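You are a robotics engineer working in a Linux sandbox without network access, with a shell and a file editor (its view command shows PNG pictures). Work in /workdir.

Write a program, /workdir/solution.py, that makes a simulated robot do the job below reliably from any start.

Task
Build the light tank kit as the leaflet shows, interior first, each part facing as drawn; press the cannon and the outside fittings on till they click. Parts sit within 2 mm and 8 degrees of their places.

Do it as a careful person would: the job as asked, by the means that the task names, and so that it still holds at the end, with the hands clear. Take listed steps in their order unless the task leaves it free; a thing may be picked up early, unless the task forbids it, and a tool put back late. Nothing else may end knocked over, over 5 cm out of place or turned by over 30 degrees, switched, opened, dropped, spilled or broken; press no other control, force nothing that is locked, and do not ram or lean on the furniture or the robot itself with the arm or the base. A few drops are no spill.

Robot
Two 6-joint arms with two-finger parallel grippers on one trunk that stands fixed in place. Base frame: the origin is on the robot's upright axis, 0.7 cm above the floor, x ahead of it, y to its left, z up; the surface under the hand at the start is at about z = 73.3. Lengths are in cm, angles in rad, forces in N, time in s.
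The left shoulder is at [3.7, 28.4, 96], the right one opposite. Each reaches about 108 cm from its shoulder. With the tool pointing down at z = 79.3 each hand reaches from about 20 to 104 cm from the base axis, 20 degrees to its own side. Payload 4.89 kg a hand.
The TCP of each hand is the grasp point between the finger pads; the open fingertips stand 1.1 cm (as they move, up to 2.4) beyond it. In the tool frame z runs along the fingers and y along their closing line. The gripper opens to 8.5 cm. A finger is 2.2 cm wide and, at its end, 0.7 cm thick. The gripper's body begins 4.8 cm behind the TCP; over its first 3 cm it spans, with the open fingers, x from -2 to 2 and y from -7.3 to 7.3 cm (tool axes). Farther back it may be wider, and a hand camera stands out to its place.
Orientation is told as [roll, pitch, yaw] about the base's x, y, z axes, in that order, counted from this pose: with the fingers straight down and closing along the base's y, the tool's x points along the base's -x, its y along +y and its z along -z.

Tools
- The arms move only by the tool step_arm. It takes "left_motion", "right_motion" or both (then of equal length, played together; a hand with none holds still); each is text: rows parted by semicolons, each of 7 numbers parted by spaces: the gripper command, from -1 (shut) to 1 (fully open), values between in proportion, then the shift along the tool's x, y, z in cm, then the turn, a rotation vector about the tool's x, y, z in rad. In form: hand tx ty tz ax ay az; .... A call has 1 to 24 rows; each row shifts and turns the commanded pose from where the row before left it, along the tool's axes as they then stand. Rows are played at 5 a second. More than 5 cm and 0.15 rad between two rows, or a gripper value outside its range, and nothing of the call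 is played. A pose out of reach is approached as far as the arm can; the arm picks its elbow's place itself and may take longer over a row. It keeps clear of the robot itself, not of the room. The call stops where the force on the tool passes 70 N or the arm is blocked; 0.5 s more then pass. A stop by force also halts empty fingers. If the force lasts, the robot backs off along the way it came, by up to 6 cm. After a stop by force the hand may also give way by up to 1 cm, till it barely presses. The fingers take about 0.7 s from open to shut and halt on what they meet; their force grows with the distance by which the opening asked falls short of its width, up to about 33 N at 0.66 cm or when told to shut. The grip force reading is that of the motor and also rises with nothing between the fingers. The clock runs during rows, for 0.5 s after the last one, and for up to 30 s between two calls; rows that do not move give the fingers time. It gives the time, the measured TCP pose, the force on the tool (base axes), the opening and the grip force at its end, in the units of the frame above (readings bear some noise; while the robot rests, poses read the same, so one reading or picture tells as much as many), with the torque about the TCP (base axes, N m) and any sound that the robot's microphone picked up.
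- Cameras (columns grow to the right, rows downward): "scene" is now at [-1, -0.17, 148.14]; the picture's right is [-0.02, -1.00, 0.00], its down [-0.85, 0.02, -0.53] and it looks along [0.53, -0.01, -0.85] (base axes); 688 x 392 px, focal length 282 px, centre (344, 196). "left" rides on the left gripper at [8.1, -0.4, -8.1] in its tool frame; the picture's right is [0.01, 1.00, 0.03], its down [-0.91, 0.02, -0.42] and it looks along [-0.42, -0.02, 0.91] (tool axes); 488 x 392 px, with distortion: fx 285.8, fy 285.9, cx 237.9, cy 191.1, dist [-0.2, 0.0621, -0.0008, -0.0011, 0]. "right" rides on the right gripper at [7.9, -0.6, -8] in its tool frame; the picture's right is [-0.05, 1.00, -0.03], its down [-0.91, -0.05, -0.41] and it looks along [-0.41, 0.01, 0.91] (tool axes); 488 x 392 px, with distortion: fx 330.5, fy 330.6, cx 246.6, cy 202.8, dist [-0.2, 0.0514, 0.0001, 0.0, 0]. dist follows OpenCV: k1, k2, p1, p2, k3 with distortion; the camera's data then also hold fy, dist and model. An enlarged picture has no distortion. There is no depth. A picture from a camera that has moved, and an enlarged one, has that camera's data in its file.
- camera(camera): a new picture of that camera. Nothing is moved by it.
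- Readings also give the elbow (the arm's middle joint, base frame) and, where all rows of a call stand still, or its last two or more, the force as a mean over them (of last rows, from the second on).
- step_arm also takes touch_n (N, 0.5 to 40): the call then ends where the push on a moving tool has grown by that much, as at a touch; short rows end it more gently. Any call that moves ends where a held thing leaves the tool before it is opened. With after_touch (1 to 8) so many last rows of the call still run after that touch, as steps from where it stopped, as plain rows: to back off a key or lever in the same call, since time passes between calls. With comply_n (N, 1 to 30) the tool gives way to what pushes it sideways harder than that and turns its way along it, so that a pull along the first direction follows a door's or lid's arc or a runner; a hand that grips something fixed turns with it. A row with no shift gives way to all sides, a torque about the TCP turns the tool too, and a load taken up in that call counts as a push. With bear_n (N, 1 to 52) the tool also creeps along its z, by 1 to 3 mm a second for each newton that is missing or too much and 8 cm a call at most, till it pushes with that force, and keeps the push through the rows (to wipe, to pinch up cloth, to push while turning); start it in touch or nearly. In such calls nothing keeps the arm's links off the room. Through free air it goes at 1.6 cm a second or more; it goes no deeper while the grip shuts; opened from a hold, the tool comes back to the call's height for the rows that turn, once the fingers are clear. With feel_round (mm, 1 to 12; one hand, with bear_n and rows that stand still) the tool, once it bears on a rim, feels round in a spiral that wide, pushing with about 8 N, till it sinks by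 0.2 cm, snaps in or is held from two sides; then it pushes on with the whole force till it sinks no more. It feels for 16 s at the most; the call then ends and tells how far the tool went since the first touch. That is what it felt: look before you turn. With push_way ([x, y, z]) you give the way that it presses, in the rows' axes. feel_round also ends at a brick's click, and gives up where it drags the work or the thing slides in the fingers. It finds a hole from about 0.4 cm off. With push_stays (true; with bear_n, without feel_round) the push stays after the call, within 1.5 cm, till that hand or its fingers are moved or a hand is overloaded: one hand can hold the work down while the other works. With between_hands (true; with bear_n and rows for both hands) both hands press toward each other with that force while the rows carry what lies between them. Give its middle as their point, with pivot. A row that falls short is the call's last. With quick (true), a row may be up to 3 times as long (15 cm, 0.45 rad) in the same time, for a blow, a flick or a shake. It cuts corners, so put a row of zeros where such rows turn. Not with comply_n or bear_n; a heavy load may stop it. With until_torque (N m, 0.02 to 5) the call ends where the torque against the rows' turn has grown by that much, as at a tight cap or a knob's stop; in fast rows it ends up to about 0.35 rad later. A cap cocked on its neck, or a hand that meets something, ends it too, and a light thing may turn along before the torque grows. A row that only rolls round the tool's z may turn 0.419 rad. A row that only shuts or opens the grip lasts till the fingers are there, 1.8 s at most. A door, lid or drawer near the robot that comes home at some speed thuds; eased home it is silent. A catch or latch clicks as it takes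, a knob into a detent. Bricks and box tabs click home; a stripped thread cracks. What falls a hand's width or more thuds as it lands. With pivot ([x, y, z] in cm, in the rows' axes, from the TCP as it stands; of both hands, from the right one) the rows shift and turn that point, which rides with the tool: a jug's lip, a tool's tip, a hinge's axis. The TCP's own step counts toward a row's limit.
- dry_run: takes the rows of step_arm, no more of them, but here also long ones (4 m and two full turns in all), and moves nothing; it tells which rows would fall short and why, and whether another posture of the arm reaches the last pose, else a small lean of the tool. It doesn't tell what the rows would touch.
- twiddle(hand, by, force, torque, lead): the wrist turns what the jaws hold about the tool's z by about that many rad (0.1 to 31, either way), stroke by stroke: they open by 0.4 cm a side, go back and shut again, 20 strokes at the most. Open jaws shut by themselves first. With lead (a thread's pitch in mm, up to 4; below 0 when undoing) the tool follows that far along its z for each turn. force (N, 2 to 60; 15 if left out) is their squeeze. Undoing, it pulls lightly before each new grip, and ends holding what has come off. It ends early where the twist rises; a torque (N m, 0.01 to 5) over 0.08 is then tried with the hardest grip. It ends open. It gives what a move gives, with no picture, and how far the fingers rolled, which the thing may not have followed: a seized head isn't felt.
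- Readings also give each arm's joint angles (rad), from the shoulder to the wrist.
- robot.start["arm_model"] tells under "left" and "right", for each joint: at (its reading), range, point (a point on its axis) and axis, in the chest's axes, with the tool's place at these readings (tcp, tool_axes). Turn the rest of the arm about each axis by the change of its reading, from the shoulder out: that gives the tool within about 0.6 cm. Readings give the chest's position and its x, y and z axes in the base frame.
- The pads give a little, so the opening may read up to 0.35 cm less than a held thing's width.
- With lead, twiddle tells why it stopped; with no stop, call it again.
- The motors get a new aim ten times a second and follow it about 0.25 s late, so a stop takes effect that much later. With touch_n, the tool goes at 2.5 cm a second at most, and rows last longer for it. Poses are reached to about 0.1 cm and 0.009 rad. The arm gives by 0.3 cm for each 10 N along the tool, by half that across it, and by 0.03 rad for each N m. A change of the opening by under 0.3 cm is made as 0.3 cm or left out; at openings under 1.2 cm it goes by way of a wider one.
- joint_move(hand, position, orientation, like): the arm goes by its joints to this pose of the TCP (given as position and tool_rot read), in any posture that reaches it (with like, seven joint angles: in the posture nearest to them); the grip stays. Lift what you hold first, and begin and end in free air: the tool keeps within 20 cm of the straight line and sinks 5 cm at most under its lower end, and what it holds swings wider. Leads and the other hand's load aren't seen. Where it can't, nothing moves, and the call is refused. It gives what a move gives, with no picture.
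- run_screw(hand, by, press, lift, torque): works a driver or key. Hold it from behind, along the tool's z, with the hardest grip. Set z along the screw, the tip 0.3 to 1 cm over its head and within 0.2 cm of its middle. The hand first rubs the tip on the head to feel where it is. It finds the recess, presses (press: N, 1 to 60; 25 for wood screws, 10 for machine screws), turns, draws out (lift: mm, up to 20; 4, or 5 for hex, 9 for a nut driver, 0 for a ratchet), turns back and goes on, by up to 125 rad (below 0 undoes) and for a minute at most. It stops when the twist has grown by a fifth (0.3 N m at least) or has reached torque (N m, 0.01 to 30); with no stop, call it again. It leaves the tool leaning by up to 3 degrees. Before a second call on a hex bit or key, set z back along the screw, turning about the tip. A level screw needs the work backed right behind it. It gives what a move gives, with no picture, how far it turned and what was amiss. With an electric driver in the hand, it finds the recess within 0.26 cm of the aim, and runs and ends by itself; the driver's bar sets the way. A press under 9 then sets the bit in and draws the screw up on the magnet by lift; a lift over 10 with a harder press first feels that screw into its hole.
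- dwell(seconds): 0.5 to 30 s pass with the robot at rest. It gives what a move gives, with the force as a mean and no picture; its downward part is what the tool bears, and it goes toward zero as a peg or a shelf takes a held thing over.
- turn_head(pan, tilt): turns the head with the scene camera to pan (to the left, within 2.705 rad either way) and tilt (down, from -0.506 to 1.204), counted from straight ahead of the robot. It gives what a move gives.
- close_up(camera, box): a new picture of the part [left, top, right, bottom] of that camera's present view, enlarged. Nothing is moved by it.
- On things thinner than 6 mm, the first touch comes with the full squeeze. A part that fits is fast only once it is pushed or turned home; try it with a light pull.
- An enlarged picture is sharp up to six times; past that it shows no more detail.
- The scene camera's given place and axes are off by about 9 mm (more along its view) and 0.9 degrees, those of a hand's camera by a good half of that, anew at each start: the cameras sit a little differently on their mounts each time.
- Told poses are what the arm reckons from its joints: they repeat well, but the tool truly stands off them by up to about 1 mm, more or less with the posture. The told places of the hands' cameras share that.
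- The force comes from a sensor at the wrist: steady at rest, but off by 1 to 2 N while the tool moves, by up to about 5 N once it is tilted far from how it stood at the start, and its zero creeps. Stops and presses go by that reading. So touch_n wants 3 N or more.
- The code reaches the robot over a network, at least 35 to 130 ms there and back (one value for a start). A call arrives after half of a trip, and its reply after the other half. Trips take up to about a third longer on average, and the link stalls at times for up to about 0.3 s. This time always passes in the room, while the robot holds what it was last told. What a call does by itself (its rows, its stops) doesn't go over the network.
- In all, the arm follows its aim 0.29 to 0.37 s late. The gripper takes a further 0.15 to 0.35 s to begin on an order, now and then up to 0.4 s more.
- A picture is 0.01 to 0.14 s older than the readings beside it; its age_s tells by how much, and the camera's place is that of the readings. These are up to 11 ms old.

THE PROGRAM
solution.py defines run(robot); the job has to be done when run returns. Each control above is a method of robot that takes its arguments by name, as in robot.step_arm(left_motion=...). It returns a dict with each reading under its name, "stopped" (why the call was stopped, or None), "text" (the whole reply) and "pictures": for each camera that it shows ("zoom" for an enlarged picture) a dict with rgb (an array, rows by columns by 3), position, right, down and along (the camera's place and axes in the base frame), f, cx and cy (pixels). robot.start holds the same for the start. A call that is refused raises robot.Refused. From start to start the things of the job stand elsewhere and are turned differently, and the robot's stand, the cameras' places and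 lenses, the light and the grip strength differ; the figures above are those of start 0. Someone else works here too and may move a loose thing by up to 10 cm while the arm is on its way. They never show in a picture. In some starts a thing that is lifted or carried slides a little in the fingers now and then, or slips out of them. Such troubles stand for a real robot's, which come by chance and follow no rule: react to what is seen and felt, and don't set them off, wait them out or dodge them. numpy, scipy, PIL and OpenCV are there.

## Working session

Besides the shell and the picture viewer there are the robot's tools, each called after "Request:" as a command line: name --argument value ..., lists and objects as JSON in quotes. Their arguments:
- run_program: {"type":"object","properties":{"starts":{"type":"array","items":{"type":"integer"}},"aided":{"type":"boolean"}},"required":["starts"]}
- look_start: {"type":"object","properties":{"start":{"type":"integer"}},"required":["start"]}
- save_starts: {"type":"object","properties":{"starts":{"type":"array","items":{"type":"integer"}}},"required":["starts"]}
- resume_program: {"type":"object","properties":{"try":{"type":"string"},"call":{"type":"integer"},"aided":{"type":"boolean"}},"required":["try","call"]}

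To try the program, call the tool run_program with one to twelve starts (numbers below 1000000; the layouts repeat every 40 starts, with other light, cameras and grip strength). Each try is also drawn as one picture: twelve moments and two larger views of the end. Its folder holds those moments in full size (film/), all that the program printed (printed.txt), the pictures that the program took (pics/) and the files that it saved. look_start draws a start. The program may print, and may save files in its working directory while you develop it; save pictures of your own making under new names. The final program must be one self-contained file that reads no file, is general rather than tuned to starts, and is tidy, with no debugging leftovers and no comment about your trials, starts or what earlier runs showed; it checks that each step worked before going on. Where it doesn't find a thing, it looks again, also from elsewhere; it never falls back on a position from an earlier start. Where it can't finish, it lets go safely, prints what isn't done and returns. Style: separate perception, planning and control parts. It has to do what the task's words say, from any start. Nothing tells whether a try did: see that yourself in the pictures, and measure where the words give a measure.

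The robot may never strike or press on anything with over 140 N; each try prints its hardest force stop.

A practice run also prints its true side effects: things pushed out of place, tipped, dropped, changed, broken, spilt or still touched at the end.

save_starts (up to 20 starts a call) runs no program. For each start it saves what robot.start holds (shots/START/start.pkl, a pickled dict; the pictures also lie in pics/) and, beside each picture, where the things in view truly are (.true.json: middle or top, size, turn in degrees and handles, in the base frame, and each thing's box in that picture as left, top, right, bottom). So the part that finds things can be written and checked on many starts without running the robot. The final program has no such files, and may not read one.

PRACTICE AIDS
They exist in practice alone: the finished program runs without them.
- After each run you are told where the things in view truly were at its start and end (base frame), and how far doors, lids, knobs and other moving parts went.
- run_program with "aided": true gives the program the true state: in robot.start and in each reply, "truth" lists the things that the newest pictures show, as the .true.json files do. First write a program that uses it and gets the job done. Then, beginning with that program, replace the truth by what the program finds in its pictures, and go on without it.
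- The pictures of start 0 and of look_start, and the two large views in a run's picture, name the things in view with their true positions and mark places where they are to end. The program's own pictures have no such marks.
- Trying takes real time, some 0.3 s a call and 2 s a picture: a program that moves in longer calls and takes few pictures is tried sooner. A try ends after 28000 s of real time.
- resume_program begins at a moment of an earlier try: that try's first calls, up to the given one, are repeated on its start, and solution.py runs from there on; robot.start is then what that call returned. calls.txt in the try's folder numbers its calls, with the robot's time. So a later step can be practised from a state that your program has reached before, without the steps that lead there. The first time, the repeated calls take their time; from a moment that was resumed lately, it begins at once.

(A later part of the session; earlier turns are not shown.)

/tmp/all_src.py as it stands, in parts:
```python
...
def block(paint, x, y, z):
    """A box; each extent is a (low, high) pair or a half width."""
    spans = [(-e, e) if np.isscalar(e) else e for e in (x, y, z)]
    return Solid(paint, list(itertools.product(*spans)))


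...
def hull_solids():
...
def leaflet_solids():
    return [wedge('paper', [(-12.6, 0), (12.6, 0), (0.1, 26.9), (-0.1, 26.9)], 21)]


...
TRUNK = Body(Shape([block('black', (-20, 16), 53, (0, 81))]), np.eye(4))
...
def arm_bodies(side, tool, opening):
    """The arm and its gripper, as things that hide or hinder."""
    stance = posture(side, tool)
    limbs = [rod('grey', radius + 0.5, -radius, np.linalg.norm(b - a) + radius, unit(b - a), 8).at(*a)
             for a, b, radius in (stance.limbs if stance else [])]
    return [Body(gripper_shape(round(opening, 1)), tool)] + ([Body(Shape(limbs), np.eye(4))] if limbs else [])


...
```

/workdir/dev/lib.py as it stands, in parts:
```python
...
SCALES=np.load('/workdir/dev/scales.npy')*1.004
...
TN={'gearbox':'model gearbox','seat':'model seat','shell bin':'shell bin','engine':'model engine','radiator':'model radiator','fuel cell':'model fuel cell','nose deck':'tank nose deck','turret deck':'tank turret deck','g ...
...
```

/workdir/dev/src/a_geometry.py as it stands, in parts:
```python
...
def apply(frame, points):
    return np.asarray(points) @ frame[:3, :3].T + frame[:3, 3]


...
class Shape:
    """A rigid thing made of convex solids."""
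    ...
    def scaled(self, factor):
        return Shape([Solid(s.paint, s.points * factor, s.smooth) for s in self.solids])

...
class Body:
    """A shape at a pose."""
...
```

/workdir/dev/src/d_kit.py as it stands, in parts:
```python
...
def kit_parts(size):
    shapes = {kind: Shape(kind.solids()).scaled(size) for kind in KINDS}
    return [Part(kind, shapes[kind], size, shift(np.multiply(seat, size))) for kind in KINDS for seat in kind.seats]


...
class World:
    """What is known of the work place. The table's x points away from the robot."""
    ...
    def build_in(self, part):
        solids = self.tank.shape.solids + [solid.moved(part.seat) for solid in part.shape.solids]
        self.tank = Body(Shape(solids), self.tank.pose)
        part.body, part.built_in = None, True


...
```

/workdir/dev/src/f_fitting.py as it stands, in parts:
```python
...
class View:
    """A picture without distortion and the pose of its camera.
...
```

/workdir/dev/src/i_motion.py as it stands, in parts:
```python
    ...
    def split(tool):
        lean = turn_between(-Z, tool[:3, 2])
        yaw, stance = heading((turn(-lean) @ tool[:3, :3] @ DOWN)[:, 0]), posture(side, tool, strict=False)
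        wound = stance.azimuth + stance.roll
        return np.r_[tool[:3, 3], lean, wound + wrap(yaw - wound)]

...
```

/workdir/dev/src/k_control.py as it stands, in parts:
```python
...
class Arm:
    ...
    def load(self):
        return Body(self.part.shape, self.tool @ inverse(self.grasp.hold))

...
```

Request:
run_program --starts '[0,5,15]' --aided true

```text
start 0: the program ran to its end; ended at 721 s after 380 calls; force stops 1, the hardest at 70 N; side effects: none; picture: runs/011_start0/film.png
truly, at the start (base frame, cm): tank lower hull middle [49.2, -0.6, 76.8], turned -86.0 degrees; model gearbox middle [50.2, 32.8, 75.9], turned -84.0 degrees; model seat middle [30.0, 13.0, 76.1], turned -64.0 degrees; shell bin middle [59.2, -27.7, 76.0], turned -26.0 degrees; model engine middle [57.5, -17.7, 76.0], turned 92.0 degrees; model radiator middle [51.7, 37.8, 76.0], turned 35.0 degrees; model fuel cell middle [34.3, 2.2, 75.9], turned 118.0 degrees; tank nose deck middle [39.3, 35.1, 75.4], turned -107.0 degrees; tank turret deck middle [48.4, -23.5, 75.4], turned 162.0 degrees; tank grille deck middle [43.6, 24.1, 75.1], turned -109.0 degrees; tank exhaust deck middle [42.9, -33.9, 75.5], turned 167.0 degrees; tank turret middle [33.3, -18.0, 75.9], turned 131.0 degrees; model cannon middle [34.5, 24.3, 75.1], turned 84.0 degrees; tank cupola middle [69.3, 34.2, 74.1], turned -116.0 degrees; model searchlight middle [50.6, -40.0, 74.4], turned -2.0 degrees; round tank hatch middle [38.2, 19.3, 74.8], turned 12.0 degrees
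truly, at the end (base frame, cm): tank lower hull middle [49.2, -0.6, 76.8], turned -87.0 degrees; model gearbox middle [49.7, -9.4, 77.6], turned -85.0 degrees; model seat middle [49.5, -6.1, 77.8], turned -86.0 degrees; shell bin middle [49.2, -1.9, 77.7], turned 93.0 degrees; model engine middle [48.9, 3.6, 77.7], turned 94.0 degrees; model radiator middle [48.7, 7.3, 77.7], turned -86.0 degrees; model fuel cell middle [48.6, 9.4, 77.6], turned 94.0 degrees; tank nose deck middle [37.5, 29.7, 75.4], turned -107.0 degrees; tank turret deck middle [48.4, -23.5, 75.4], turned 162.0 degrees; tank grille deck middle [43.1, 22.5, 75.1], turned -94.0 degrees; tank exhaust deck middle [42.9, -33.9, 75.5], turned 167.0 degrees; tank turret middle [33.3, -18.0, 75.9], turned 131.0 degrees; model cannon middle [33.7, 22.7, 75.1], turned 95.0 degrees; tank cupola middle [69.3, 34.2, 74.1], turned -116.0 degrees; model searchlight middle [50.6, -40.0, 74.4], turned -2.0 degrees; round tank hatch middle [38.2, 19.0, 74.8], turned 11.0 degrees
nose deck: the fingers do not hold the nose deck
nose deck: the fingers do not hold the nose deck
nose deck: the fingers do not hold the nose deck
nose deck: the fingers do not hold the nose deck
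nose deck: the fingers do not hold the nose deck
nose deck: the fingers do not hold the nose deck
nose deck: the fingers do not hold the nose deck
nose deck: the fingers do not hold the nose deck
nose deck: the fingers do not hold the nose deck
Stopped: the nose deck could not be built in. Parts not built in: nose deck, turret deck, exhaust deck, grille deck, turret, cannon, searchlight, cupola, hatch, crate, crate, drum, drum.

start 5: the program ran to its end; ended at 846 s after 442 calls; force stops 6, the hardest at 70 N; side effects: none; picture: runs/011_start5/film.png
truly, at the start (base frame, cm): tank lower hull middle [46.9, -10.9, 77.5], turned -100.0 degrees; model gearbox middle [56.5, 15.6, 76.6], turned 169.0 degrees; model seat middle [31.4, 3.0, 76.8], turned -79.0 degrees; shell bin middle [52.4, -49.4, 76.7], turned 136.0 degrees; model engine middle [41.8, -46.5, 76.7], turned -107.0 degrees; model radiator middle [56.1, 21.2, 76.7], turned 19.0 degrees; model fuel cell middle [35.5, -16.6, 76.6], turned 133.0 degrees; tank nose deck middle [37.1, -59.1, 75.3], turned 108.0 degrees; tank turret deck middle [43.5, -36.8, 76.1], turned 101.0 degrees; tank grille deck middle [44.8, 18.7, 75.8], turned -113.0 degrees; tank exhaust deck middle [46.3, 10.4, 76.2], turned 75.0 degrees; tank turret middle [30.0, -33.9, 76.6], turned 82.0 degrees; model cannon middle [37.3, 8.0, 75.8], turned 70.0 degrees; tank cupola middle [34.8, 20.7, 75.7], turned -157.0 degrees; model searchlight middle [49.0, -57.6, 75.1], turned -112.0 degrees; round tank hatch middle [48.1, 5.2, 75.6], turned 78.0 degrees
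truly, at the end (base frame, cm): tank lower hull middle [46.9, -10.9, 77.5], turned -100.0 degrees; model gearbox middle [45.3, -19.3, 78.3], turned 80.0 degrees; model seat middle [45.9, -16.1, 78.4], turned -100.0 degrees; shell bin middle [46.6, -12.1, 78.4], turned -100.0 degrees; model engine middle [47.6, -6.9, 78.3], turned 80.0 degrees; model radiator middle [48.2, -3.3, 78.3], turned -100.0 degrees; model fuel cell middle [48.6, -1.3, 78.3], turned -100.0 degrees; tank nose deck middle [45.4, -19.6, 81.1], turned -99.0 degrees; tank turret deck middle [43.5, -36.8, 76.1], turned 101.0 degrees; tank grille deck middle [44.8, 18.7, 75.8], turned -113.0 degrees; tank exhaust deck middle [46.3, 10.4, 76.2], turned 75.0 degrees; tank turret middle [30.0, -33.9, 76.6], turned 82.0 degrees; model cannon middle [37.3, 8.0, 75.8], turned 70.0 degrees; tank cupola middle [34.8, 20.7, 75.7], turned -157.0 degrees; model searchlight middle [49.0, -57.6, 75.1], turned -112.0 degrees; round tank hatch middle [48.1, 5.2, 75.6], turned 78.0 degrees
gearbox: the fingers do not hold the gearbox
seat: the fingers do not hold the seat
nose deck: the fingers do not hold the nose deck
nose deck: the fingers do not hold the nose deck
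nose deck: the fingers do not hold the nose deck
nose deck: the fingers do not hold the nose deck
nose deck: the fingers do not hold the nose deck
nose deck: the fingers do not hold the nose deck
nose deck: the fingers do not hold the nose deck
nose deck: the fingers do not hold the nose deck
nose deck: the fingers do not hold the nose deck
Stopped: the nose deck could not be built in. Parts not built in: nose deck, turret deck, exhaust deck, grille deck, turret, cannon, searchlight, cupola, hatch, crate, crate, drum, drum.

start 15: the program ran to its end; ended at 800 s after 423 calls; force stops 1, the hardest at 70 N; side effects: none; picture: runs/011_start15/film.png
truly, at the start (base frame, cm): tank lower hull middle [48.1, -0.1, 76.6], turned -157.0 degrees; model gearbox middle [58.5, 30.4, 75.7], turned 59.0 degrees; model seat middle [32.1, 37.2, 75.9], turned -174.0 degrees; shell bin middle [38.2, -23.7, 75.9], turned 179.0 degrees; model engine middle [63.4, -28.0, 75.8], turned -24.0 degrees; model radiator middle [58.6, 36.9, 75.8], turned -95.0 degrees; model fuel cell middle [32.0, -14.1, 74.9], turned -166.0 degrees; tank nose deck middle [49.0, 33.8, 75.2], turned -77.0 degrees; tank turret deck middle [48.8, 24.6, 75.2], turned 81.0 degrees; tank grille deck middle [47.7, -32.4, 74.9], turned -33.0 degrees; tank exhaust deck middle [49.5, -19.8, 75.3], turned 41.0 degrees; tank turret middle [39.3, -42.4, 74.8], turned -85.0 degrees; model cannon middle [39.4, 20.9, 74.9], turned 122.0 degrees; tank cupola middle [31.1, 17.7, 73.9], turned -165.0 degrees; model searchlight middle [60.6, -36.7, 74.2], turned 81.0 degrees; round tank hatch middle [45.8, 18.1, 74.6], turned -10.0 degrees
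truly, at the end (base frame, cm): tank lower hull middle [48.1, 0.0, 76.6], turned -157.0 degrees; model gearbox middle [40.0, -3.5, 77.4], turned 23.0 degrees; model seat middle [43.1, -2.2, 77.6], turned -157.0 degrees; shell bin middle [47.0, -0.5, 77.5], turned -157.0 degrees; model engine middle [52.1, 1.6, 77.5], turned 23.0 degrees; model radiator middle [55.5, 3.1, 77.5], turned -157.0 degrees; model fuel cell middle [57.5, 3.9, 77.4], turned -157.0 degrees; tank nose deck middle [73.0, 27.9, 74.4], turned -91.0 degrees; tank turret deck middle [48.8, 20.6, 75.2], turned 87.0 degrees; tank grille deck middle [47.7, -32.4, 74.9], turned -33.0 degrees; tank exhaust deck middle [49.5, -19.8, 75.3], turned 41.0 degrees; tank turret middle [39.3, -42.4, 74.8], turned -85.0 degrees; model cannon middle [39.4, 20.9, 74.9], turned 122.0 degrees; tank cupola middle [31.1, 17.7, 73.9], turned -165.0 degrees; model searchlight middle [60.6, -36.7, 74.2], turned 81.0 degrees; round tank hatch middle [46.0, 16.8, 74.6], turned -7.0 degrees
engine: the fingers do not hold the engine
engine: it has moved
nose deck: the fingers do not hold the nose deck
nose deck: the fingers do not hold the nose deck
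nose deck: the fingers do not hold the nose deck
nose deck: the fingers do not hold the nose deck
nose deck: the fingers do not hold the nose deck
nose deck: the fingers do not hold the nose deck
nose deck: the fingers do not hold the nose deck
nose deck: the fingers do not hold the nose deck
Stopped: the nose deck could not be built in. Parts not built in: nose deck, turret deck, exhaust deck, grille deck, turret, cannon, searchlight, cupola, hatch, crate, crate, drum, drum.
```

```bash
cd /workdir; grep -n "CARRY nose" -A9 runs/011_start0/trace.txt | cut -c1-210 | head -40; echo; grep -n "CARRY nose" -A9 runs/011_start5/trace.txt | grep -v seen | cut -c1-210 | head -50
```

```text
71:[ 318 p67] CARRY nose deck left c1.3 t0/0 X z1.32 w6.07 f0.00 o1.1 SEAT
72-[ 320 p68]   pre 0.77 [ 0.01 -0.03 -0.  ] [ 0.  -0.1 -0.2]deg
73-[ 324 p68]   held 5.62 [-0.06 -0.   -0.03] [0. 0. 0.]deg
74-[ 325 p68]       left  stopped in row 3 (left hand): the held thing left the tool; the commanded pose is now the measu  [39.55 34.26 84.34] [0.1, -0.3, -1.2] 4.64
75-[ 325 p68]   let go at [-43.77  -7.6    2.5 ] [ -0.3   0.6 -19.7]deg 4.64
76-[ 326 p68] SETBACK the fingers do not hold the nose deck
77-[ 350 p81]  seen1 turret deck 0.86; nose deck 0.86; cannon 0.83; turret 0.79; exhaust deck 0.76; grille deck 0.74; hatch 0.87; crate 0.76; crate 0.75; drum 0.74; cupola 0.70; drum 0.55; searchlight 0.60 | un
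78-[ 363 p83]  seen2 nose deck 0.79 [38.9 34.1 75.3] t0 | unseen []
79:[ 364 p83] CARRY nose deck left c1.3 t0/0 X z1.32 w6.07 f0.00 o1.1 SEAT
80-[ 365 p84]   pre 0.79 [ 0.01 -0.03 -0.  ] [0. 0. 0.]deg
81-[ 369 p84]   let go at [-43.73  -8.04  -4.11] [  0.5  -0.7 -20.2]deg 5.43
82-[ 371 p84] SETBACK the fingers do not hold the nose deck
83-[ 395 p97]  seen1 nose deck 0.86; turret deck 0.86; cannon 0.84; turret 0.79; exhaust deck 0.76; grille deck 0.74; drum 0.80; crate 0.77; hatch 0.87; crate 0.75; cupola 0.70; searchlight 0.62; drum 0.56 | un
84-[ 407 p99]  seen2 nose deck 0.82 [38.9 33.7 75.4] t0; cannon 0.76 [34.5 24.4 75.1] t0 | unseen []
85:[ 408 p99] CARRY nose deck left c1.3 t0/0 X z1.32 w6.07 f0.00 o1.1 SEAT
86-[ 410 p100]   pre 0.78 [ 0.03 -0.03 -0.  ] [-0. -0. -0.]deg
87-[ 413 p100]   held 5.59 [-0.03 -0.    0.04] [0. 0. 0.]deg
88-[ 415 p100]       left  stopped in row 3 (left hand): the held thing left the tool; the commanded pose is now the measu  [39.06 32.95 84.17] [0.6, -0.3, -0.6] 0.0
89-[ 415 p100]   let go at [-42.44  -8.13   2.4 ] [  0.   -0.  -20.3]deg 0.0
90-[ 415 p100] SETBACK the fingers do not hold the nose deck
91-[ 438 p113]  seen1 turret deck 0.87; nose deck 0.81; cannon 0.84; turret 0.79; exhaust deck 0.76; grille deck 0.74; crate 0.76; hatch 0.87; drum 0.77; crate 0.75; cupola 0.70; drum 0.56; searchlight 0.61 | u
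92-[ 453 p115]  seen2 nose deck 0.76 [38.5 32.4 75.3] t0; grille deck 0.73 [43.6 24.1 75.2] t0; cannon 0.71 [34.5 24.3 75. ] t0 | unseen []
93:[ 453 p115] CARRY nose deck left c1.3 t0/0 X z1.32 w6.07 f0.00 o1.1 SEAT
94-[ 456 p116]   pre 0.69 [-0.01 -0.04  0.  ] [ 0.1 -0.   0.1]deg
95-[ 459 p116]   let go at [-42.01  -8.54  -4.22] [  0.3  -0.4 -21. ]deg 5.55
96-[ 461 p116] SETBACK the fingers do not hold the nose deck
97-[ 485 p129]  seen1 turret deck 0.86; cannon 0.84; nose deck 0.81; turret 0.79; exhaust deck 0.77; grille deck 0.73; drum 0.81; crate 0.77; hatch 0.87; crate 0.75; cupola 0.70; drum 0.56; searchlight 0.61 | u
98-[ 499 p131]  seen2 grille deck 0.78 [43.6 24.  75.1] t0; nose deck 0.76 [38.5 32.  75.4] t0; cannon 0.73 [34.5 24.3 75. ] t0 | unseen []
99:[ 500 p131] CARRY nose deck left c1.3 t0/0 X z1.32 w6.07 f0.00 o1.1 SEAT
100-[ 502 p132]   pre 0.68 [-0.01 -0.03 -0.  ] [-0.  -0.1 -0.1]deg
101-[ 506 p132]       left  stopped in row 3 (left hand): passed its limit at 70 N (the readings are   [38.55 32.12 77.71] [-0.7, -0.7, 3.8] 5.43
102-[ 506 p132]   let go at [-41.62  -8.65  -4.09] [  0.3  -0.6 -22. ]deg 5.43
103-[ 508 p132] SETBACK the fingers do not hold the nose deck
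104-[ 531 p145]  seen1 turret deck 0.86; cannon 0.82; turret 0.79; nose deck 0.76; exhaust deck 0.76; grille deck 0.75; crate 0.77; hatch 0.87; crate 0.75; drum 0.75; cupola 0.70; searchlight 0.62; drum 0.56 | 
105-[ 547 p147]  seen2 nose deck 0.76 [38.3 31.6 75.4] t0; grille deck 0.75 [43.5 23.9 75.1] t0; cannon 0.75 [34.5 24.4 75.1] t0 | unseen []
106:[ 547 p147] CARRY nose deck left c1.3 t0/0 X z1.32 w6.07 f0.00 o1.1 SEAT
107-[ 551 p148]   pre 0.65 [ 0.02 -0.03  0.  ] [-0.1 -0.   0. ]deg
108-[ 555 p148]   held 5.74 [-0.07 -0.    0.  ] [0. 0. 0.]deg
109-[ 556 p148]       left  stopped in row 3 (left hand): the held thing left the tool; the commanded pose is now the measu  [38.44 31.28 84.09] [0.7, -0.7, -0.2] 0.53
110-[ 556 p148]   let go at [-40.83  -8.87   2.27] [  0.2   0.1 -21.8]deg 0.53

83:[ 439 p99] CARRY nose deck right c1.2 t0/0 X z1.27 w5.89 f0.00 o1.1 SEAT
84-[ 442 p100]   pre 0.77 [-0.05 -0.03  0.  ] [-0.1  0.1  0. ]deg
85-[ 445 p100]   let go at [41.04 -1.33 -4.63] [  -1.4    0.1 -151.2]deg 5.08
86-[ 446 p100]       right  stopped in row 1 (right hand): passed its limit at 70 N (the readings are  [ 37.33 -59.2   77.96] [-0.5, 0.8, -0.7] 4.8
87-[ 446 p100] SETBACK the fingers do not hold the nose deck
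90:[ 484 p115] CARRY nose deck right c1.2 t0/0 X z1.27 w5.89 f0.00 o1.1 SEAT
91-[ 489 p116]   pre 0.76 [-0.03 -0.01  0.  ] [0.1 0.  0.1]deg
92-[ 493 p116]   held 5.55 [-0.01 -0.    0.06] [0. 0. 0.]deg
93-[ 494 p116]       right  stopped in row 3 (right hand): the held thing left the tool; the commanded pose is now the meas  [ 36.94 -58.11  84.7 ] [-0.5, -0.3, -0.6] 0.07
94-[ 494 p116]   let go at [40.04 -1.75  2.32] [   0.5    0.2 -150. ]deg 0.07
95-[ 495 p116] SETBACK the fingers do not hold the nose deck
98:[ 533 p131] CARRY nose deck right c1.2 t0/0 X z1.27 w5.89 f0.00 o1.1 SEAT
99-[ 536 p132]   pre 0.78 [-0.01  0.02  0.  ] [ 0.  0. -0.]deg
100-[ 538 p132]       right  stopped in row 2 (right hand): passed its limit at 70 N (the readings are  [ 36.65 -57.52  77.88] [-0.3, -0.4, 1.8] 4.95
101-[ 538 p132]   let go at [39.49 -2.2  -4.53] [  -0.9   -0.5 -149.8]deg 4.95
102-[ 540 p132] SETBACK the fingers do not hold the nose deck
105:[ 583 p147] CARRY nose deck right c1.3 t0/0 X z1.27 w5.89 f0.00 o1.1 SEAT
106-[ 585 p148]   pre 0.76 [-0.04  0.    0.  ] [ 0.  0. -0.]deg
107-[ 588 p148]       right  stopped in row 1 (right hand): passed its limit at 70 N (the readings are  [ 36.4  -56.74  77.9 ] [-0.5, -2.1, 8.5] 4.92
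108-[ 588 p148]   let go at [38.75 -2.57 -4.52] [  -1.2   -0.3 -149.7]deg 4.92
109-[ 589 p148] SETBACK the fingers do not hold the nose deck
112:[ 629 p163] CARRY nose deck right c1.3 t0/0 X z1.27 w5.89 f0.00 o1.1 SEAT
113-[ 633 p164]   pre 0.77 [-0.   -0.06 -0.  ] [0.  0.1 0.1]deg
114-[ 635 p164]       right  stopped in row 1 (right hand): passed its limit at 70 N (the readings are  [ 36.2  -56.46  77.66] [-0.8, -1.2, -0.6] 5.4
115-[ 635 p164]   held 5.40 [-0.02  0.    0.05] [0. 0. 0.]deg
116-[ 639 p164]   let go at [-0.13  0.03  1.89] [ 0.2 -0.3 -0.1]deg 0.0
117-[ 640 p164] SETBACK the fingers do not hold the nose deck
120:[ 680 p179] CARRY nose deck right c1.3 t0/0 X z1.27 w5.89 f0.00 o1.1 SEAT
121-[ 683 p180]   pre 0.76 [0.04 0.01 0.  ] [ 0.1 -0.   0.1]deg
122-[ 685 p180]       right  stopped in row 1 (right hand): passed its limit at 70 N (the readings are  [ 36.07 -56.16  77.37] [0.5, 1.4, 2.9] 5.75
123-[ 685 p180]   held 5.75 [-0.01 -0.    0.03] [0. 0. 0.]deg
124-[ 689 p180]   let go at [-0.08 -0.01  2.13] [ 0.3 -0.5 -0.4]deg 0.0
125-[ 690 p180] SETBACK the fingers do not hold the nose deck
128:[ 725 p195] CARRY nose deck right c1.3 t0/0 X z1.27 w5.89 f0.00 o1.1 SEAT
129-[ 730 p196]   pre 0.70 [-0.04 -0.1  -0.  ] [-0.1  0.1  0. ]deg
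130-[ 734 p196]   let go at [38.06 -3.07 -4.53] [  -0.7   -0.3 -148.9]deg 4.92
131-[ 736 p196] SETBACK the fingers do not hold the nose deck
134:[ 776 p211] CARRY nose deck right c1.4 t0/0 X z1.27 w5.89 f0.00 o1.1 SEAT
135-[ 778 p212]   pre 0.74 [-0.03  0.01 -0.  ] [0.  0.1 0. ]deg
136-[ 781 p212]       right  stopped in row 3 (right hand): passed its limit at 70 N (the readings are  [ 35.61 -54.96  77.81] [-3.4, 0.5, 13.0] 5.0
137-[ 781 p212]   let go at [37.14 -3.64 -4.58] [  -1.    -0.3 -148.5]deg 5.0
138-[ 782 p212] SETBACK the fingers do not hold the nose deck
141:[ 823 p227] CARRY nose deck right c1.4 t0/0 X z1.27 w5.89 f0.00 o1.1 SEAT
142-[ 827 p228]   pre 0.76 [-0.04 -0.09 -0.  ] [-0.1  0.1  0.1]deg
143-[ 829 p228]   held 5.47 [-0.    0.    0.04] [0. 0. 0.]deg
144-[ 835 p228]   let go at [-0.07 -0.09  2.2 ] [-0.1 -0.2  0. ]deg 4.88
145-[ 836 p228] SETBACK the fingers do not hold the nose deck
147-[ 864 p241] SETBACK the nose deck could not be built in
148-[ 874 p241] END
```

```bash
cd /workdir; head -82 runs/011_start5/trace.txt | grep -v "seen1\|tank\|pre " | cut -c1-190; echo; grep "CARRY engine" -A8 runs/011_start15/trace.txt | grep -v "seen1\|tank" | cut -c1-190 | head -20
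```

```text
[  60 p15] sights 13 [('r', 0.87, 0.89), ('r', 0.86, 0.87), ('l', 0.83, 0.86), ('l', 0.81, 0.85), ('r', 0.78, 0.81), ('r', 0.78, 0.79), ('r', 0.76, 0.77), ('r', 0.76, 0.77), ('l', 0.7, 0.74)
[  61 p15] CAL [ 46.95 -10.56  74.89] -99.88 size 1.0153 {'left': '[-0.17  0.01  0.31] [-0.2 -0.2  0.6]deg', 'right': '[-0.2  -0.01 -1.03] [0.1 0.2 0.1]deg', 'scene': '[-0.22 -0.06  0.13] [-
[ 158 p31]  seen2 radiator 0.65 [56.1 21.3 76.9] t0; crate 0.66 [55.8  9.9 75.9] t1; gearbox 0.62 [56.5 15.7 76.9] t0 | unseen []
[ 160 p31] CARRY gearbox left c1.2 t0/0 Y z2.74 w3.45 f0.00 o1.1 SEAT
[ 166 p32]   let go at [-36.32   4.91  -1.46] [  0.6   1.1 -90.7]deg 0.0
[ 167 p32] SETBACK the fingers do not hold the gearbox
[ 211 p47]  seen2 crate 0.75 [55.8  9.9 75.9] t1; gearbox 0.68 [53.5 15.  76.9] t0; radiator 0.74 [56.1 21.3 77. ] t0 | unseen []
[ 211 p47] CARRY gearbox left c0.8 t0/0 Y z1.84 w3.45 f0.00 o1.1 SEAT
[ 218 p48]   held 3.45 [-0.11  0.    0.  ] [0. 0. 0.]deg
[ 222 p49]   load 0.56 [-0.01  0.02  0.  ] [-0.1 -0.   0.1]deg* | 0.61 [-0.12  0.02  0.12] [-0.1  0.7  0.1]deg
[ 224 p50]   load 0.47 [ 0.04 -0.01  0.  ] [-0. -0.  0.]deg* | 0.42 [-0.64 -0.01  0.01] [-0.  12.5 -0. ]deg
[ 227 p50]       left  stopped in row 13 (left hand): changed by as much as was asked; the comma  [ 45.35 -19.27  80.91] [0.4, 0.3, 1.3] 3.45
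[ 227 p50]   let go at [-0.05 -0.08  0.09] [-0.2  0.1 -0. ]deg 3.45
[ 230 p51]   seated 0.71 [ 0.01 -0.04 -0.  ] [ 0.  -0.   0.5]deg* | 0.72 [ 0.01 -0.03  0.03] [ 0.1 -0.6  0.4]deg
[ 238 p53]  seen2 seat 0.61 [31.5  3.  76.9] t0; drum 0.52 [28.2  6.7 75.1] t86 | unseen []
[ 239 p53] CARRY seat right c1.5 t0/0 X z2.90 w2.44 f0.00 o1.1 SEAT
[ 249 p54]   let go at [-16.18 -17.68  -1.59] [ 0.5 -0.  21.3]deg 0.6
[ 250 p54] SETBACK the fingers do not hold the seat
[ 294 p69]  seen2 seat 0.55 [31.6  2.1 76.9] t0; drum 0.50 [28.2  6.6 75.1] t86 | unseen []
[ 295 p69] CARRY seat right c1.2 t0/0 Y z0.86 w2.64 f0.00 o1.1 SEAT
[ 302 p70]   held 2.65 [-0.04  0.    0.01] [0. 0. 0.]deg
[ 305 p71]   load 0.38 [-0.06 -0.02 -0.  ] [-0.  0.  0.]deg* | 0.39 [ 0.06 -0.02 -0.11] [ 0.  -1.3 -0.4]deg
[ 307 p72]   load 0.20 [-0.01 -0.   -0.  ] [-0.   0.  -0.1]deg* | 0.20 [-0.01 -0.01 -0.01] [-0.   0.5 -0. ]deg
[ 310 p72]       right  stopped in row 13 (right hand): changed by as much as was asked; the comm  [ 45.89 -16.11  79.85] [0.1, -0.4, 0.8] 2.65
[ 310 p72]   let go at [-0.02  0.   -0.02] [0.2 0.1 0.3]deg 2.65
[ 313 p73]   seated 0.47 [ 0.06 -0.02 -0.  ] [0.  0.  0.3]deg* | 0.50 [-0.17 -0.01  0.04] [0.3 5.9 0. ]deg
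[ 320 p75]  seen2 shell bin 0.54 [ 52.4 -49.3  76.9] t0 | unseen []
[ 321 p75] CARRY shell bin right c1.1 t0/0 Y z1.27 w3.25 f0.00 o1.1 SEAT
[ 327 p76]   held 3.25 [-0.06  0.   -0.04] [0. 0. 0.]deg
[ 332 p77]   load 0.59 [ 0.03 -0.02  0.  ] [ 0.  -0.  -0.2]deg* | 0.60 [ 0.   -0.02  0.04] [ 0.   0.1 -0.2]deg
[ 335 p78]   load 0.59 [-0.01  0.01  0.  ] [ 0. -0.  0.]deg* | 0.59 [-0.03  0.01  0.02] [ 0.  -0.2  0. ]deg
[ 338 p78]       right  stopped in row 13 (right hand): changed by as much as was asked; the comm  [ 46.63 -12.05  80.28] [0.0, -0.7, 0.5] 3.25
[ 338 p78]   let go at [ 0.    0.01 -0.  ] [  0.3  -0.3 179.7]deg 3.25
[ 341 p79]   seated 0.72 [-0.01 -0.    0.  ] [ 0.  -0.  -0.4]deg* | 0.74 [-0.    0.01  0.02] [ 0.2 -0.3 -0.3]deg
[ 348 p81]  seen2 engine 0.61 [ 41.8 -46.5  76.9] t0 | unseen []
[ 350 p81] CARRY engine right c0.7 t0/0 Y z2.18 w3.45 f0.00 o1.1 SEAT
[ 356 p82]   held 3.45 [ 0.03  0.   -0.02] [0. 0. 0.]deg
[ 364 p83]   load 0.61 [-0.01 -0.03  0.  ] [ 0.  -0.  -0.4]deg* | 0.61 [-0.04 -0.03  0.04] [ 0.  -0.  -0.6]deg
[ 367 p84]   load 0.52 [0.   0.01 0.  ] [ 0. -0.  0.]deg* | 0.55 [-0.04  0.01  0.07] [ 0.  -0.2 -0.1]deg
[ 370 p84]       right  stopped in row 13 (right hand): changed by as much as was asked; the comm  [47.56 -6.99 81.18] [-0.2, -0.4, 0.3] 3.45
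[ 370 p84]   let go at [0.03 0.01 0.02] [-0.3 -0.2 -0.1]deg 3.45
[ 374 p85]   seated 0.70 [ 0.02  0.02 -0.  ] [-0.   0.   0.1]deg* | 0.69 [ 0.03  0.03 -0.02] [ 0.2 -0.2  0. ]deg
[ 380 p87]  seen2 radiator 0.65 [56.1 21.2 77. ] t0 | unseen []
[ 382 p87] CARRY radiator left c0.9 t0/0 Y z2.24 w3.66 f0.00 o1.1 SEAT
[ 388 p88]   held 3.65 [ 0.01  0.   -0.01] [0. 0. 0.]deg
[ 393 p89]   load 0.69 [0.04 0.04 0.  ] [-0.1 -0.   0. ]deg* | 0.70 [-0.02  0.04  0.07] [-0.1  0.3 -0. ]deg
[ 396 p90]   load 0.25 [ 0.03  0.   -0.  ] [-0.   0.   0.1]deg* | 0.23 [-0.09  0.    0.1 ] [ 0.   1.2 -0.1]deg
[ 399 p90]       left  stopped in row 11 (left hand): changed by as much as was asked; the comma  [48.24 -2.97 81.25] [0.1, 0.4, 1.5] 3.65
[ 399 p90]   let go at [-0.02 -0.03  0.05] [-0.   0.2 -0.1]deg 3.65
[ 402 p91]   seated 0.52 [ 0.   -0.04 -0.  ] [ 0.  -0.1  0.3]deg* | 0.44 [-0.09 -0.04 -0.06] [0.1 1.9 0.5]deg
[ 409 p93]  seen2 fuel cell 0.74 [ 35.6 -16.6  76.9] t0 | unseen []
[ 412 p93] CARRY fuel cell right c1.5 t0/0 Y z2.74 w3.66 f0.00 o1.1 SEAT
[ 419 p94]   held 3.65 [-0.    0.    0.07] [0. 0. 0.]deg
[ 424 p95]   load 0.76 [ 0.04 -0.    0.  ] [ 0.1 -0.  -0.1]deg* | 0.76 [ 0.04 -0.    0.01] [ 0.1  0.  -0. ]deg
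[ 427 p96]   load 0.63 [ 0.   -0.03  0.  ] [ 0. -0. -0.]deg* | 0.60 [-0.02 -0.03  0.04] [ 0.  -0.3 -0. ]deg
[ 430 p96]       right  stopped in row 13 (right hand): changed by as much as was asked; the comm  [48.58 -1.33 81.62] [-0.2, -0.3, -0.6] 3.65
[ 430 p96]   let go at [-0.    0.01  0.01] [-0.2  0.1 -0.1]deg 3.65
[ 433 p97]   seated 0.72 [0.02 0.02 0.  ] [ 0.   0.  -0.1]deg* | 0.72 [-0.05  0.04 -0.  ] [ 0.4  1.3 -0.3]deg
[ 438 p99]  seen2 nose deck 0.70 [ 37.1 -59.   75.4] t0 | unseen []

[ 250 p52] CARRY engine right c0.7 t0/0 Y z2.02 w3.59 f0.00 o1.1 SEAT
[ 253 p53]   pre 0.48 [0.   0.04 0.  ] [0.1 0.1 0.2]deg
[ 256 p53]   held 3.60 [0.02 0.   0.03] [0. 0. 0.]deg
[ 258 p53]       right  stopped in row 7 (right hand): the held thing left the tool; the commanded pose is now the meas  [ 57.55 -13.04  85.36] [-0.4, 0.2, 0.1] 0.0
[ 258 p53]   let go at [ 0.53 15.72  5.36] [ -0.1  -0.8 157.1]deg 0.0
[ 259 p53] SETBACK the fingers do not hold the engine
[ 301 p68]  seen2 engine 0.63 [ 59.3 -19.7  76. ] t0 | unseen []
[ 302 p68] CARRY engine right c0.6 t0/0 Y z2.02 w3.59 f0.00 o1.1 SEAT
[ 305 p69]   pre 0.04 [ 0.   -0.01 -0.  ] [0. 0. 3.]deg
[ 305 p69] SETBACK it has moved
[ 348 p84]  seen2 engine 0.66 [ 61.4 -25.6  76. ] t0 | unseen []
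[ 348 p84] CARRY engine right c0.6 t0/0 Y z2.02 w3.59 f0.00 o1.1 SEAT
[ 351 p85]   pre 0.53 [-0.08 -0.02  0.  ] [ 0.1 -0.1  0.1]deg
[ 354 p85]   held 3.60 [-0.    0.    0.09] [0. 0. 0.]deg
[ 357 p86]   load 0.27 [ 0.15 -0.07  0.  ] [-0.1 -0.3 -0.3]deg | 0.43 [ 0.02 -0.03  0.29] [ 0.  -0.4 -0.1]deg*
[ 361 p87]   load 0.34 [-0.03  0.01  0.  ] [-0.   0.   0.1]deg* | 0.35 [-0.04  0.01  0.02] [ 0. -0.  0.]deg
[ 364 p87]       right  stopped in row 13 (right hand): changed by as much as was asked; the comm  [52.01  1.6  80.23] [-0.5, 0.0, 1.1] 3.56
[ 364 p87]   let go at [-0.04  0.04  0.01] [ -0.6  -0.2 179.8]deg 3.56
```

```bash
cd /workdir/dev; cat >> lib.py <<'E'
def rec(name):
    d=sorted(glob.glob(f'/workdir/runs/{name}'))[-1]; R=pickle.load(open(d+'/rec.pkl','rb'))
    f=[x for x in sorted(glob.glob(d+'/pics/*.png'),key=lambda x:int(os.path.basename(x).split('_')[0])) if not os.path.basename(x).startswith('000')]
    assert len(f)==len(R),(len(f),len(R))
    for p,x in zip(R,f): p['file']=x; p['T']={t['name']:t for t in (p['truth'] or [])}
    return {p['n']:p for p in R}
def recview(p):
    s=p['state']; c=p['cam']; A=s['arms']
    bl=arm_bodies(c,*A[c][:2])[:1] if c in A else [TRUNK]+[b for k in A for b in arm_bodies(k,*A[k][:2])]
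    return View(dict(p['pic'],rgb=np.array(Image.open(p['file']).convert('RGB'))),s['errors'].get(c),bl,s['greens'].get(c))
def recworld(p):
    d=p['state']; bx=lambda q: Body(Shape([block('rust',*zip(q[0],q[1]))]),q[2])
    W=World(bx(d['t']),bx(d['b']),Body(Shape(leaflet_solids()),d['l']),Body(Shape(hull_solids()).scaled(d['size']),d['h']),parts=kit_parts(d['size']))
    for part,(po,bi) in zip(W.parts,d['parts']):
        if bi: W.build_in(part)
        elif po is not None: part.body=Body(part.shape,po)
    return W
E
cat > t18.py <<'E'
from lib import *
for r in sys.argv[1:]:
    R=rec(r); p=R[30]; h=[q['T']['tank lower hull'] for q in R.values() if 'tank lower hull' in q['T']][0]
    print(r,'hull bottom',h['centre'][2]-h['size'][2]/2,h['size'],'cal',p['state']['h'][2,3],p['state']['size'],SCALES[int(r.split('start')[1])%40])
    parts=kit_parts(p['state']['size']); done=set()
    for n,p in R.items():
        if 'pick_up' in p['where']:
            tool=p['state']['arms'][p['cam']][0]
            k=min((k for k,(po,b) in enumerate(p['state']['parts']) if po is not None),key=lambda k:np.linalg.norm((p['state']['parts'][k][0]-tool)[:2,3]))
            po=p['state']['parts'][k][0]; t=p['T'].get(TN[parts[k].kind.name])
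            if t and k not in done: print('  ',n,p['cam'],parts[k].kind.name,(apply(po,parts[k].shape.middle)-t['centre'])[:2],'z %.2f true %.2f'%(po[2,3],t['centre'][2]-t['size'][2]/2),t['tilt']); done.add(k)
E
python t18.py 011_start0 011_start5 011_start15; grep -n "pre " ../runs/011_start5/trace.txt | head -1; sed -n 60,75p ../runs/011_start5/calls.txt | cut -c1-200
```

```text
011_start0 hull bottom 74.2 [25.4, 14.3, 5.2] cal 74.08952332561795 1.0463129687415593 1.0509566513167385
   32 left gearbox [0.005 0.016] z 74.12 true 74.10 0
   38 left seat [ 0.024 -0.029] z 74.10 true 74.15 0
   44 right shell bin [ 0.016 -0.081] z 74.07 true 74.10 0
   50 right engine [ 0.011 -0.008] z 74.14 true 74.15 0
   56 left radiator [0.003 0.008] z 74.07 true 74.15 0
   62 left fuel cell [ 0.001 -0.049] z 74.09 true 74.10 0
   68 left nose deck [-0.077 -0.055] z 74.14 true 74.15 0
011_start5 hull bottom 74.95 [24.5, 13.8, 5.1] cal 74.88531700173466 1.0153000938209618 1.0111639727831698
   32 left gearbox [-0.02   0.072] z 75.09 true 74.90 0
   54 right seat [0.05  0.027] z 75.06 true 74.95 0
   76 right shell bin [-0.019  0.086] z 74.99 true 74.90 0
   82 right engine [-0.031 -0.013] z 75.01 true 74.95 0
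   88 left radiator [-0.022  0.049] z 75.05 true 74.95 0
   94 right fuel cell [ 0.086 -0.028] z 75.00 true 74.90 0
   100 right nose deck [-0.014  0.115] z 74.15 true 74.10 0
011_start15 hull bottom 73.94999999999999 [25.5, 14.3, 5.3] cal 73.95475614441175 1.0551228780550295 1.0536985060541662
   33 left gearbox [-0.068 -0.014] z 73.98 true 73.90 0
   39 right seat [-0.038 -0.055] z 73.95 true 73.95 0
   47 right shell bin [-0.046  0.013] z 73.97 true 74.00 0
   53 right engine [ 0.032 -0.047] z 73.92 true 73.95 0
   91 left radiator [ 0.027 -0.041] z 73.97 true 73.95 0
   97 right fuel cell [-0.033  0.018] z 73.11 true 73.10 0
   103 left nose deck [-0.005 -0.18 ] z 73.97 true 73.95 0
6:[ 163 p32]   pre 0.66 [ 0.04  0.03 -0.  ] [-0.  -0.   0.1]deg
60 143.3 s step_arm
61 146.8 s step_arm
62 148.5 s step_arm
63 148.6 s camera
64 148.7 s close_up
65 148.8 s close_up
66 148.9 s close_up
67 149.1 s close_up
68 149.2 s close_up
69 149.3 s close_up
70 149.4 s close_up
71 149.6 s close_up
72 149.7 s close_up
73 149.8 s close_up
74 149.9 s close_up
75 150.1 s close_up
```

```bash
cd /workdir/dev; cat > hist.py <<'E'
from lib import *
R=rec(sys.argv[1]); last={}
for n,p in R.items():
    for k,t in p['T'].items():
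        v=(tuple(t['centre']),t['yaw'],t['tilt'])
        if (len(sys.argv)<3 or sys.argv[2] in k) and v!=last.get(k): print(n,k,v)
        last[k]=v
E
python hist.py 011_start5 gearbox; python hist.py 011_start15 engine; sed -n 50,62p ../runs/011_start5/calls.txt | tr '\n' ';'; grep -n "tip\|gearbox" ../runs/007_start0/*.py 2>/dev/null | head; ls ../runs/011_start5
```

```text
1 model gearbox ((56.5, 15.6, 76.6), 169.0, 0)
33 model gearbox ((53.5, 14.9, 76.6), 166.0, 0)
49 model gearbox ((45.3, -19.4, 83.0), 80.0, 1)
50 model gearbox ((45.4, -19.3, 79.3), 80.0, 1)
51 model gearbox ((45.3, -19.3, 78.3), 80.0, 0)
1 model engine ((63.4, -28.0, 75.8), -24.0, 0)
54 model engine ((59.4, -19.6, 75.8), -5.0, 0)
69 model engine ((61.4, -25.7, 75.8), -2.0, 0)
86 model engine ((52.1, 1.6, 82.7), 23.0, 0)
87 model engine ((52.1, 1.6, 78.6), 23.0, 0)
88 model engine ((52.1, 1.6, 77.5), 23.0, 0)
50 95.2 s close_up;51 126.9 s step_arm;52 129.8 s step_arm;53 129.9 s close_up;54 131.8 s step_arm;55 131.9 s close_up;56 136.9 s step_arm;57 137.0 s close_up;58 139.7 s step_arm;59 141.6 s step_arm;60 143.3 s step_arm;61 146.8 s step_arm;62 148.5 s step_arm;314:PO={'gearbox': [[[0.10171618218726422, 0.9948121994857816, -0.0015830462748442774, 50.23466969404325], [-0.9948134395123123, 0.10171636668060464, 3.6262655236743626e-05, 32.81609860520058], [0.00019709624717969998, 0.0015711472107383414, 0.9999987463239699, 74.13613460596262], [0.0, 0.0, 0.0, 1.0]]], 'seat': [[[0.43072063058863436, 0.9024851101489791, 0.0006036097365839048, 30.020874470242557], [-0.9024848197587665, 0.43072099787849494, -0.000756367331653791, 12.959012714075337], [-0.0009425976426912595, -0.00021896561027899496, 0.999999531781763, 74.1370764236432], [0.0, 0.0, 0.0, 1.0]]], 'shell_bin': [[[0.8998317937542706, 0.4362369820534963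, -0.00019605567897350016, 59.22685901736705], [-0.4362370183003802, 0.8998317718093097, -0.00021519040933238437, -27.757058629713274], [8.254311425010113e-05, 0.00027916191684454483, 0.9999999576276286, 74.10812286912838], [0.0, 0.0, 0.0, 1.0]]], 'engine': [[[-0.04021024999199283, -0.9991910618791978, -0.0005980437301795551, 57.524074096010445], [0.9991911240526016, -0.04020994869129529, -0.000507583236319313, -17.669327744399755], [0.00048312532518428563, -0.0006179700358148624, 0.9999996923514304, 74.11727788533305], [0.0, 0.0, 0.0, 1.0]]], 'radiator': [[[0.8166922784931885, -0.5770732368752586, 0.00044892306198793524, 51.731706456798534], [0.5770725670905559, 0.8166921671554181, 0.001075369007561163, 37.79532981599456], [-0.0009871986224096107, -0.0006191843811985598, 0.9999993210245605, 74.14116282789078], [0.0, 0.0, 0.0, 1.0]]], 'fuel_cell': [[[-0.47290032229193246, -0.8811159277795609, 8.360233151713677e-05, 34.30959375774913], [0.8811147264447703, -0.47289951633163696, 0.0016989100805894916, 2.155730803887629], [-0.001457401229734005, 0.0008770783701206395, 0.9999985533565476, 74.13579480417509], [0.0, 0.0, 0.0, 1.0]]], 'nose_deck': [[[-0.2898015638226772, 0.9570863829196474, 0.0008421613363859555, 39.27917693393051], [-0.9570861866300316, -0.2898022376422091, 0.0008333183985907924, 35.15109865705891], [0.001041617931668093, -0.0005645240068950914, 0.9999992981721189, 74.1419206060966], [0.0, 0.0, 0.0, 1.0]]], 'turret_deck': [[[-0.9524092094227061, -0.3048194700904385, 0.001337333391569428, 48.4429557830953], [0.3048197969320807, -0.952410042767591, 4.282196512635488e-05, -23.480263662234975], [0.001260636783941138, 0.0004484297268005984, 0.9999991048524389, 74.13242736395568], [0.0, 0.0, 0.0, 1.0]]], 'grille_deck': [[[-0.32019537234388423, 0.947351378064496, -0.0005385247089222097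, 43.61605891264308], [-0.9473513606313958, -0.32019492193965166, 0.0007819679683089011, 24.065229003914702], [0.0005683655552438319, 0.0007605546405047317, 0.9999995492585155, 74.13424951584783], [0.0, 0.0, 0.0, 1.0]]], 'exhaust_deck': [[[-0.9727078183316377, -0.23203062461846255, 0.001135515597373857, 42.89159194519326], [0.23203182390431526, -0.9727076056541921, 0.001070793222760249, -33.89610775751359], [0.0008560678375902218, 0.0013050446947258667, 0.9999987820023596, 74.13743499020603], [0.0, 0.0, 0.0, 1.0]]], 'turret': [[[-0.6567816464695175, -0.7540806908061718, 0.00042498714964330663, 34.17172231820217], [0.7540807019125982, -0.6567811449929517, 0.0009069645810589895, -18.89810341817412], [-0.00040480093107168874, 0.0009161522989443056, 0.9999994984004598, 74.14064573319048], [0.0, 0.0, 0.0, 1.0]]], 'cannon': [[[0.09971720909872385, -0.9950158129809599, 0.00010063498841940145, 34.121417982839034], [0.9950121318182653, 0.09971711446781113, 0.0027119396535312777, 20.499043282450252], [-0.0027084578697733936, -0.00017029401913161744, 0.9999963176211772, 74.13759606583365], [0.0, 0.0, 0.0, 1.0]]], 'cupola': [[[-0.4352564627314212, 0.9003065091486367, -3.5144361726280766e-05, 69.28492539899341], [-0.9003065031304209, -0.4352564639224873, -0.0001050464890778225, 34.23698616795201], [-0.00010987084849176809, -1.408146584783396e-05, 0.9999999938650544, 73.24564756617141], [0.0, 0.0, 0.0, 1.0]]], 'searchlight': [[[0.9995543044597921, 0.029850433563117465, -0.0003795418216143993, 50.624824175116856], [-0.0298503579085978, 0.9995543580702722, 0.00020345872959189984, -39.97715424843508], [0.00038544601315506423, -0.00019203858972707659, 0.9999999072762714, 73.20453600198836], [0.0, 0.0, 0.0, 1.0]]], 'hatch': [[[0.9907169030415177, -0.13594122701299308, 2.8740685340397893e-05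, 38.18279966138342], [0.13594122774276346, 0.9907169030385342, -2.5169941275986892e-05, 19.313106655299595], [-2.505225007074134e-05, 2.8843330322024665e-05, 0.9999999992702235, 74.13856256068607], [0.0, 0.0, 0.0, 1.0]]], 'crate': [[[-0.1769456501014642, -0.9842205802494316, -0.00029380885342762496, 52.40214038078615], [0.9842205727169421, -0.1769457294428654, 0.00027031956383201773, 25.636566258730177], [-0.0003180422998540599, -0.00024134084703243794, 0.9999999203018419, 74.184019155594], [0.0, 0.0, 0.0, 1.0]], [[0.15635792983602828, -0.987700286644321, 0.0005844143386434089, 35.8149392089293], [0.9877004237535821, 0.15635805608088404, 0.00017667937450409132, -27.893198205734603], [-0.0002658841587779765, 0.0005496010686835851, 0.9999998136221223, 74.14935396229826], [0.0, 0.0, 0.0, 1.0]]], 'drum': [[[0.5506507936335271, -0.0520967266012206, -0.8331084170431862, 32.482393599603384], [0.834734631136609, 0.03597035461701827, 0.5494763226654583, -7.70170735302145], [0.0013412874397197043, -0.9979940203559152, 0.06329404618003515, 74.95337960754459], [0.0, 0.0, 0.0, 1.0]], [[0.06277879052959902, 0.06514991429072507, 0.9958987459212668, 64.01168595197935], [-0.9980271698140566, 0.003328971343653222, 0.06269518532341452, -31.07061646959092], [0.0007692675639094519, -0.9978699347198033, 0.06523037336786298, 74.06777545287468], [0.0, 0.0, 0.0, 1.0]]]}
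315:def tip(w): return 1.1+np.sqrt(5.75**2-(3.7-(8.5-w)/2)**2)-4.4
329:            G=pose(np.c_[np.cross(sg*ax,-Z),sg*ax,-Z],[0,0,tz*s+tip(w)])
calls.txt
film
film.png
pics
printed.txt
rec.pkl
solution.py
trace.txt
```

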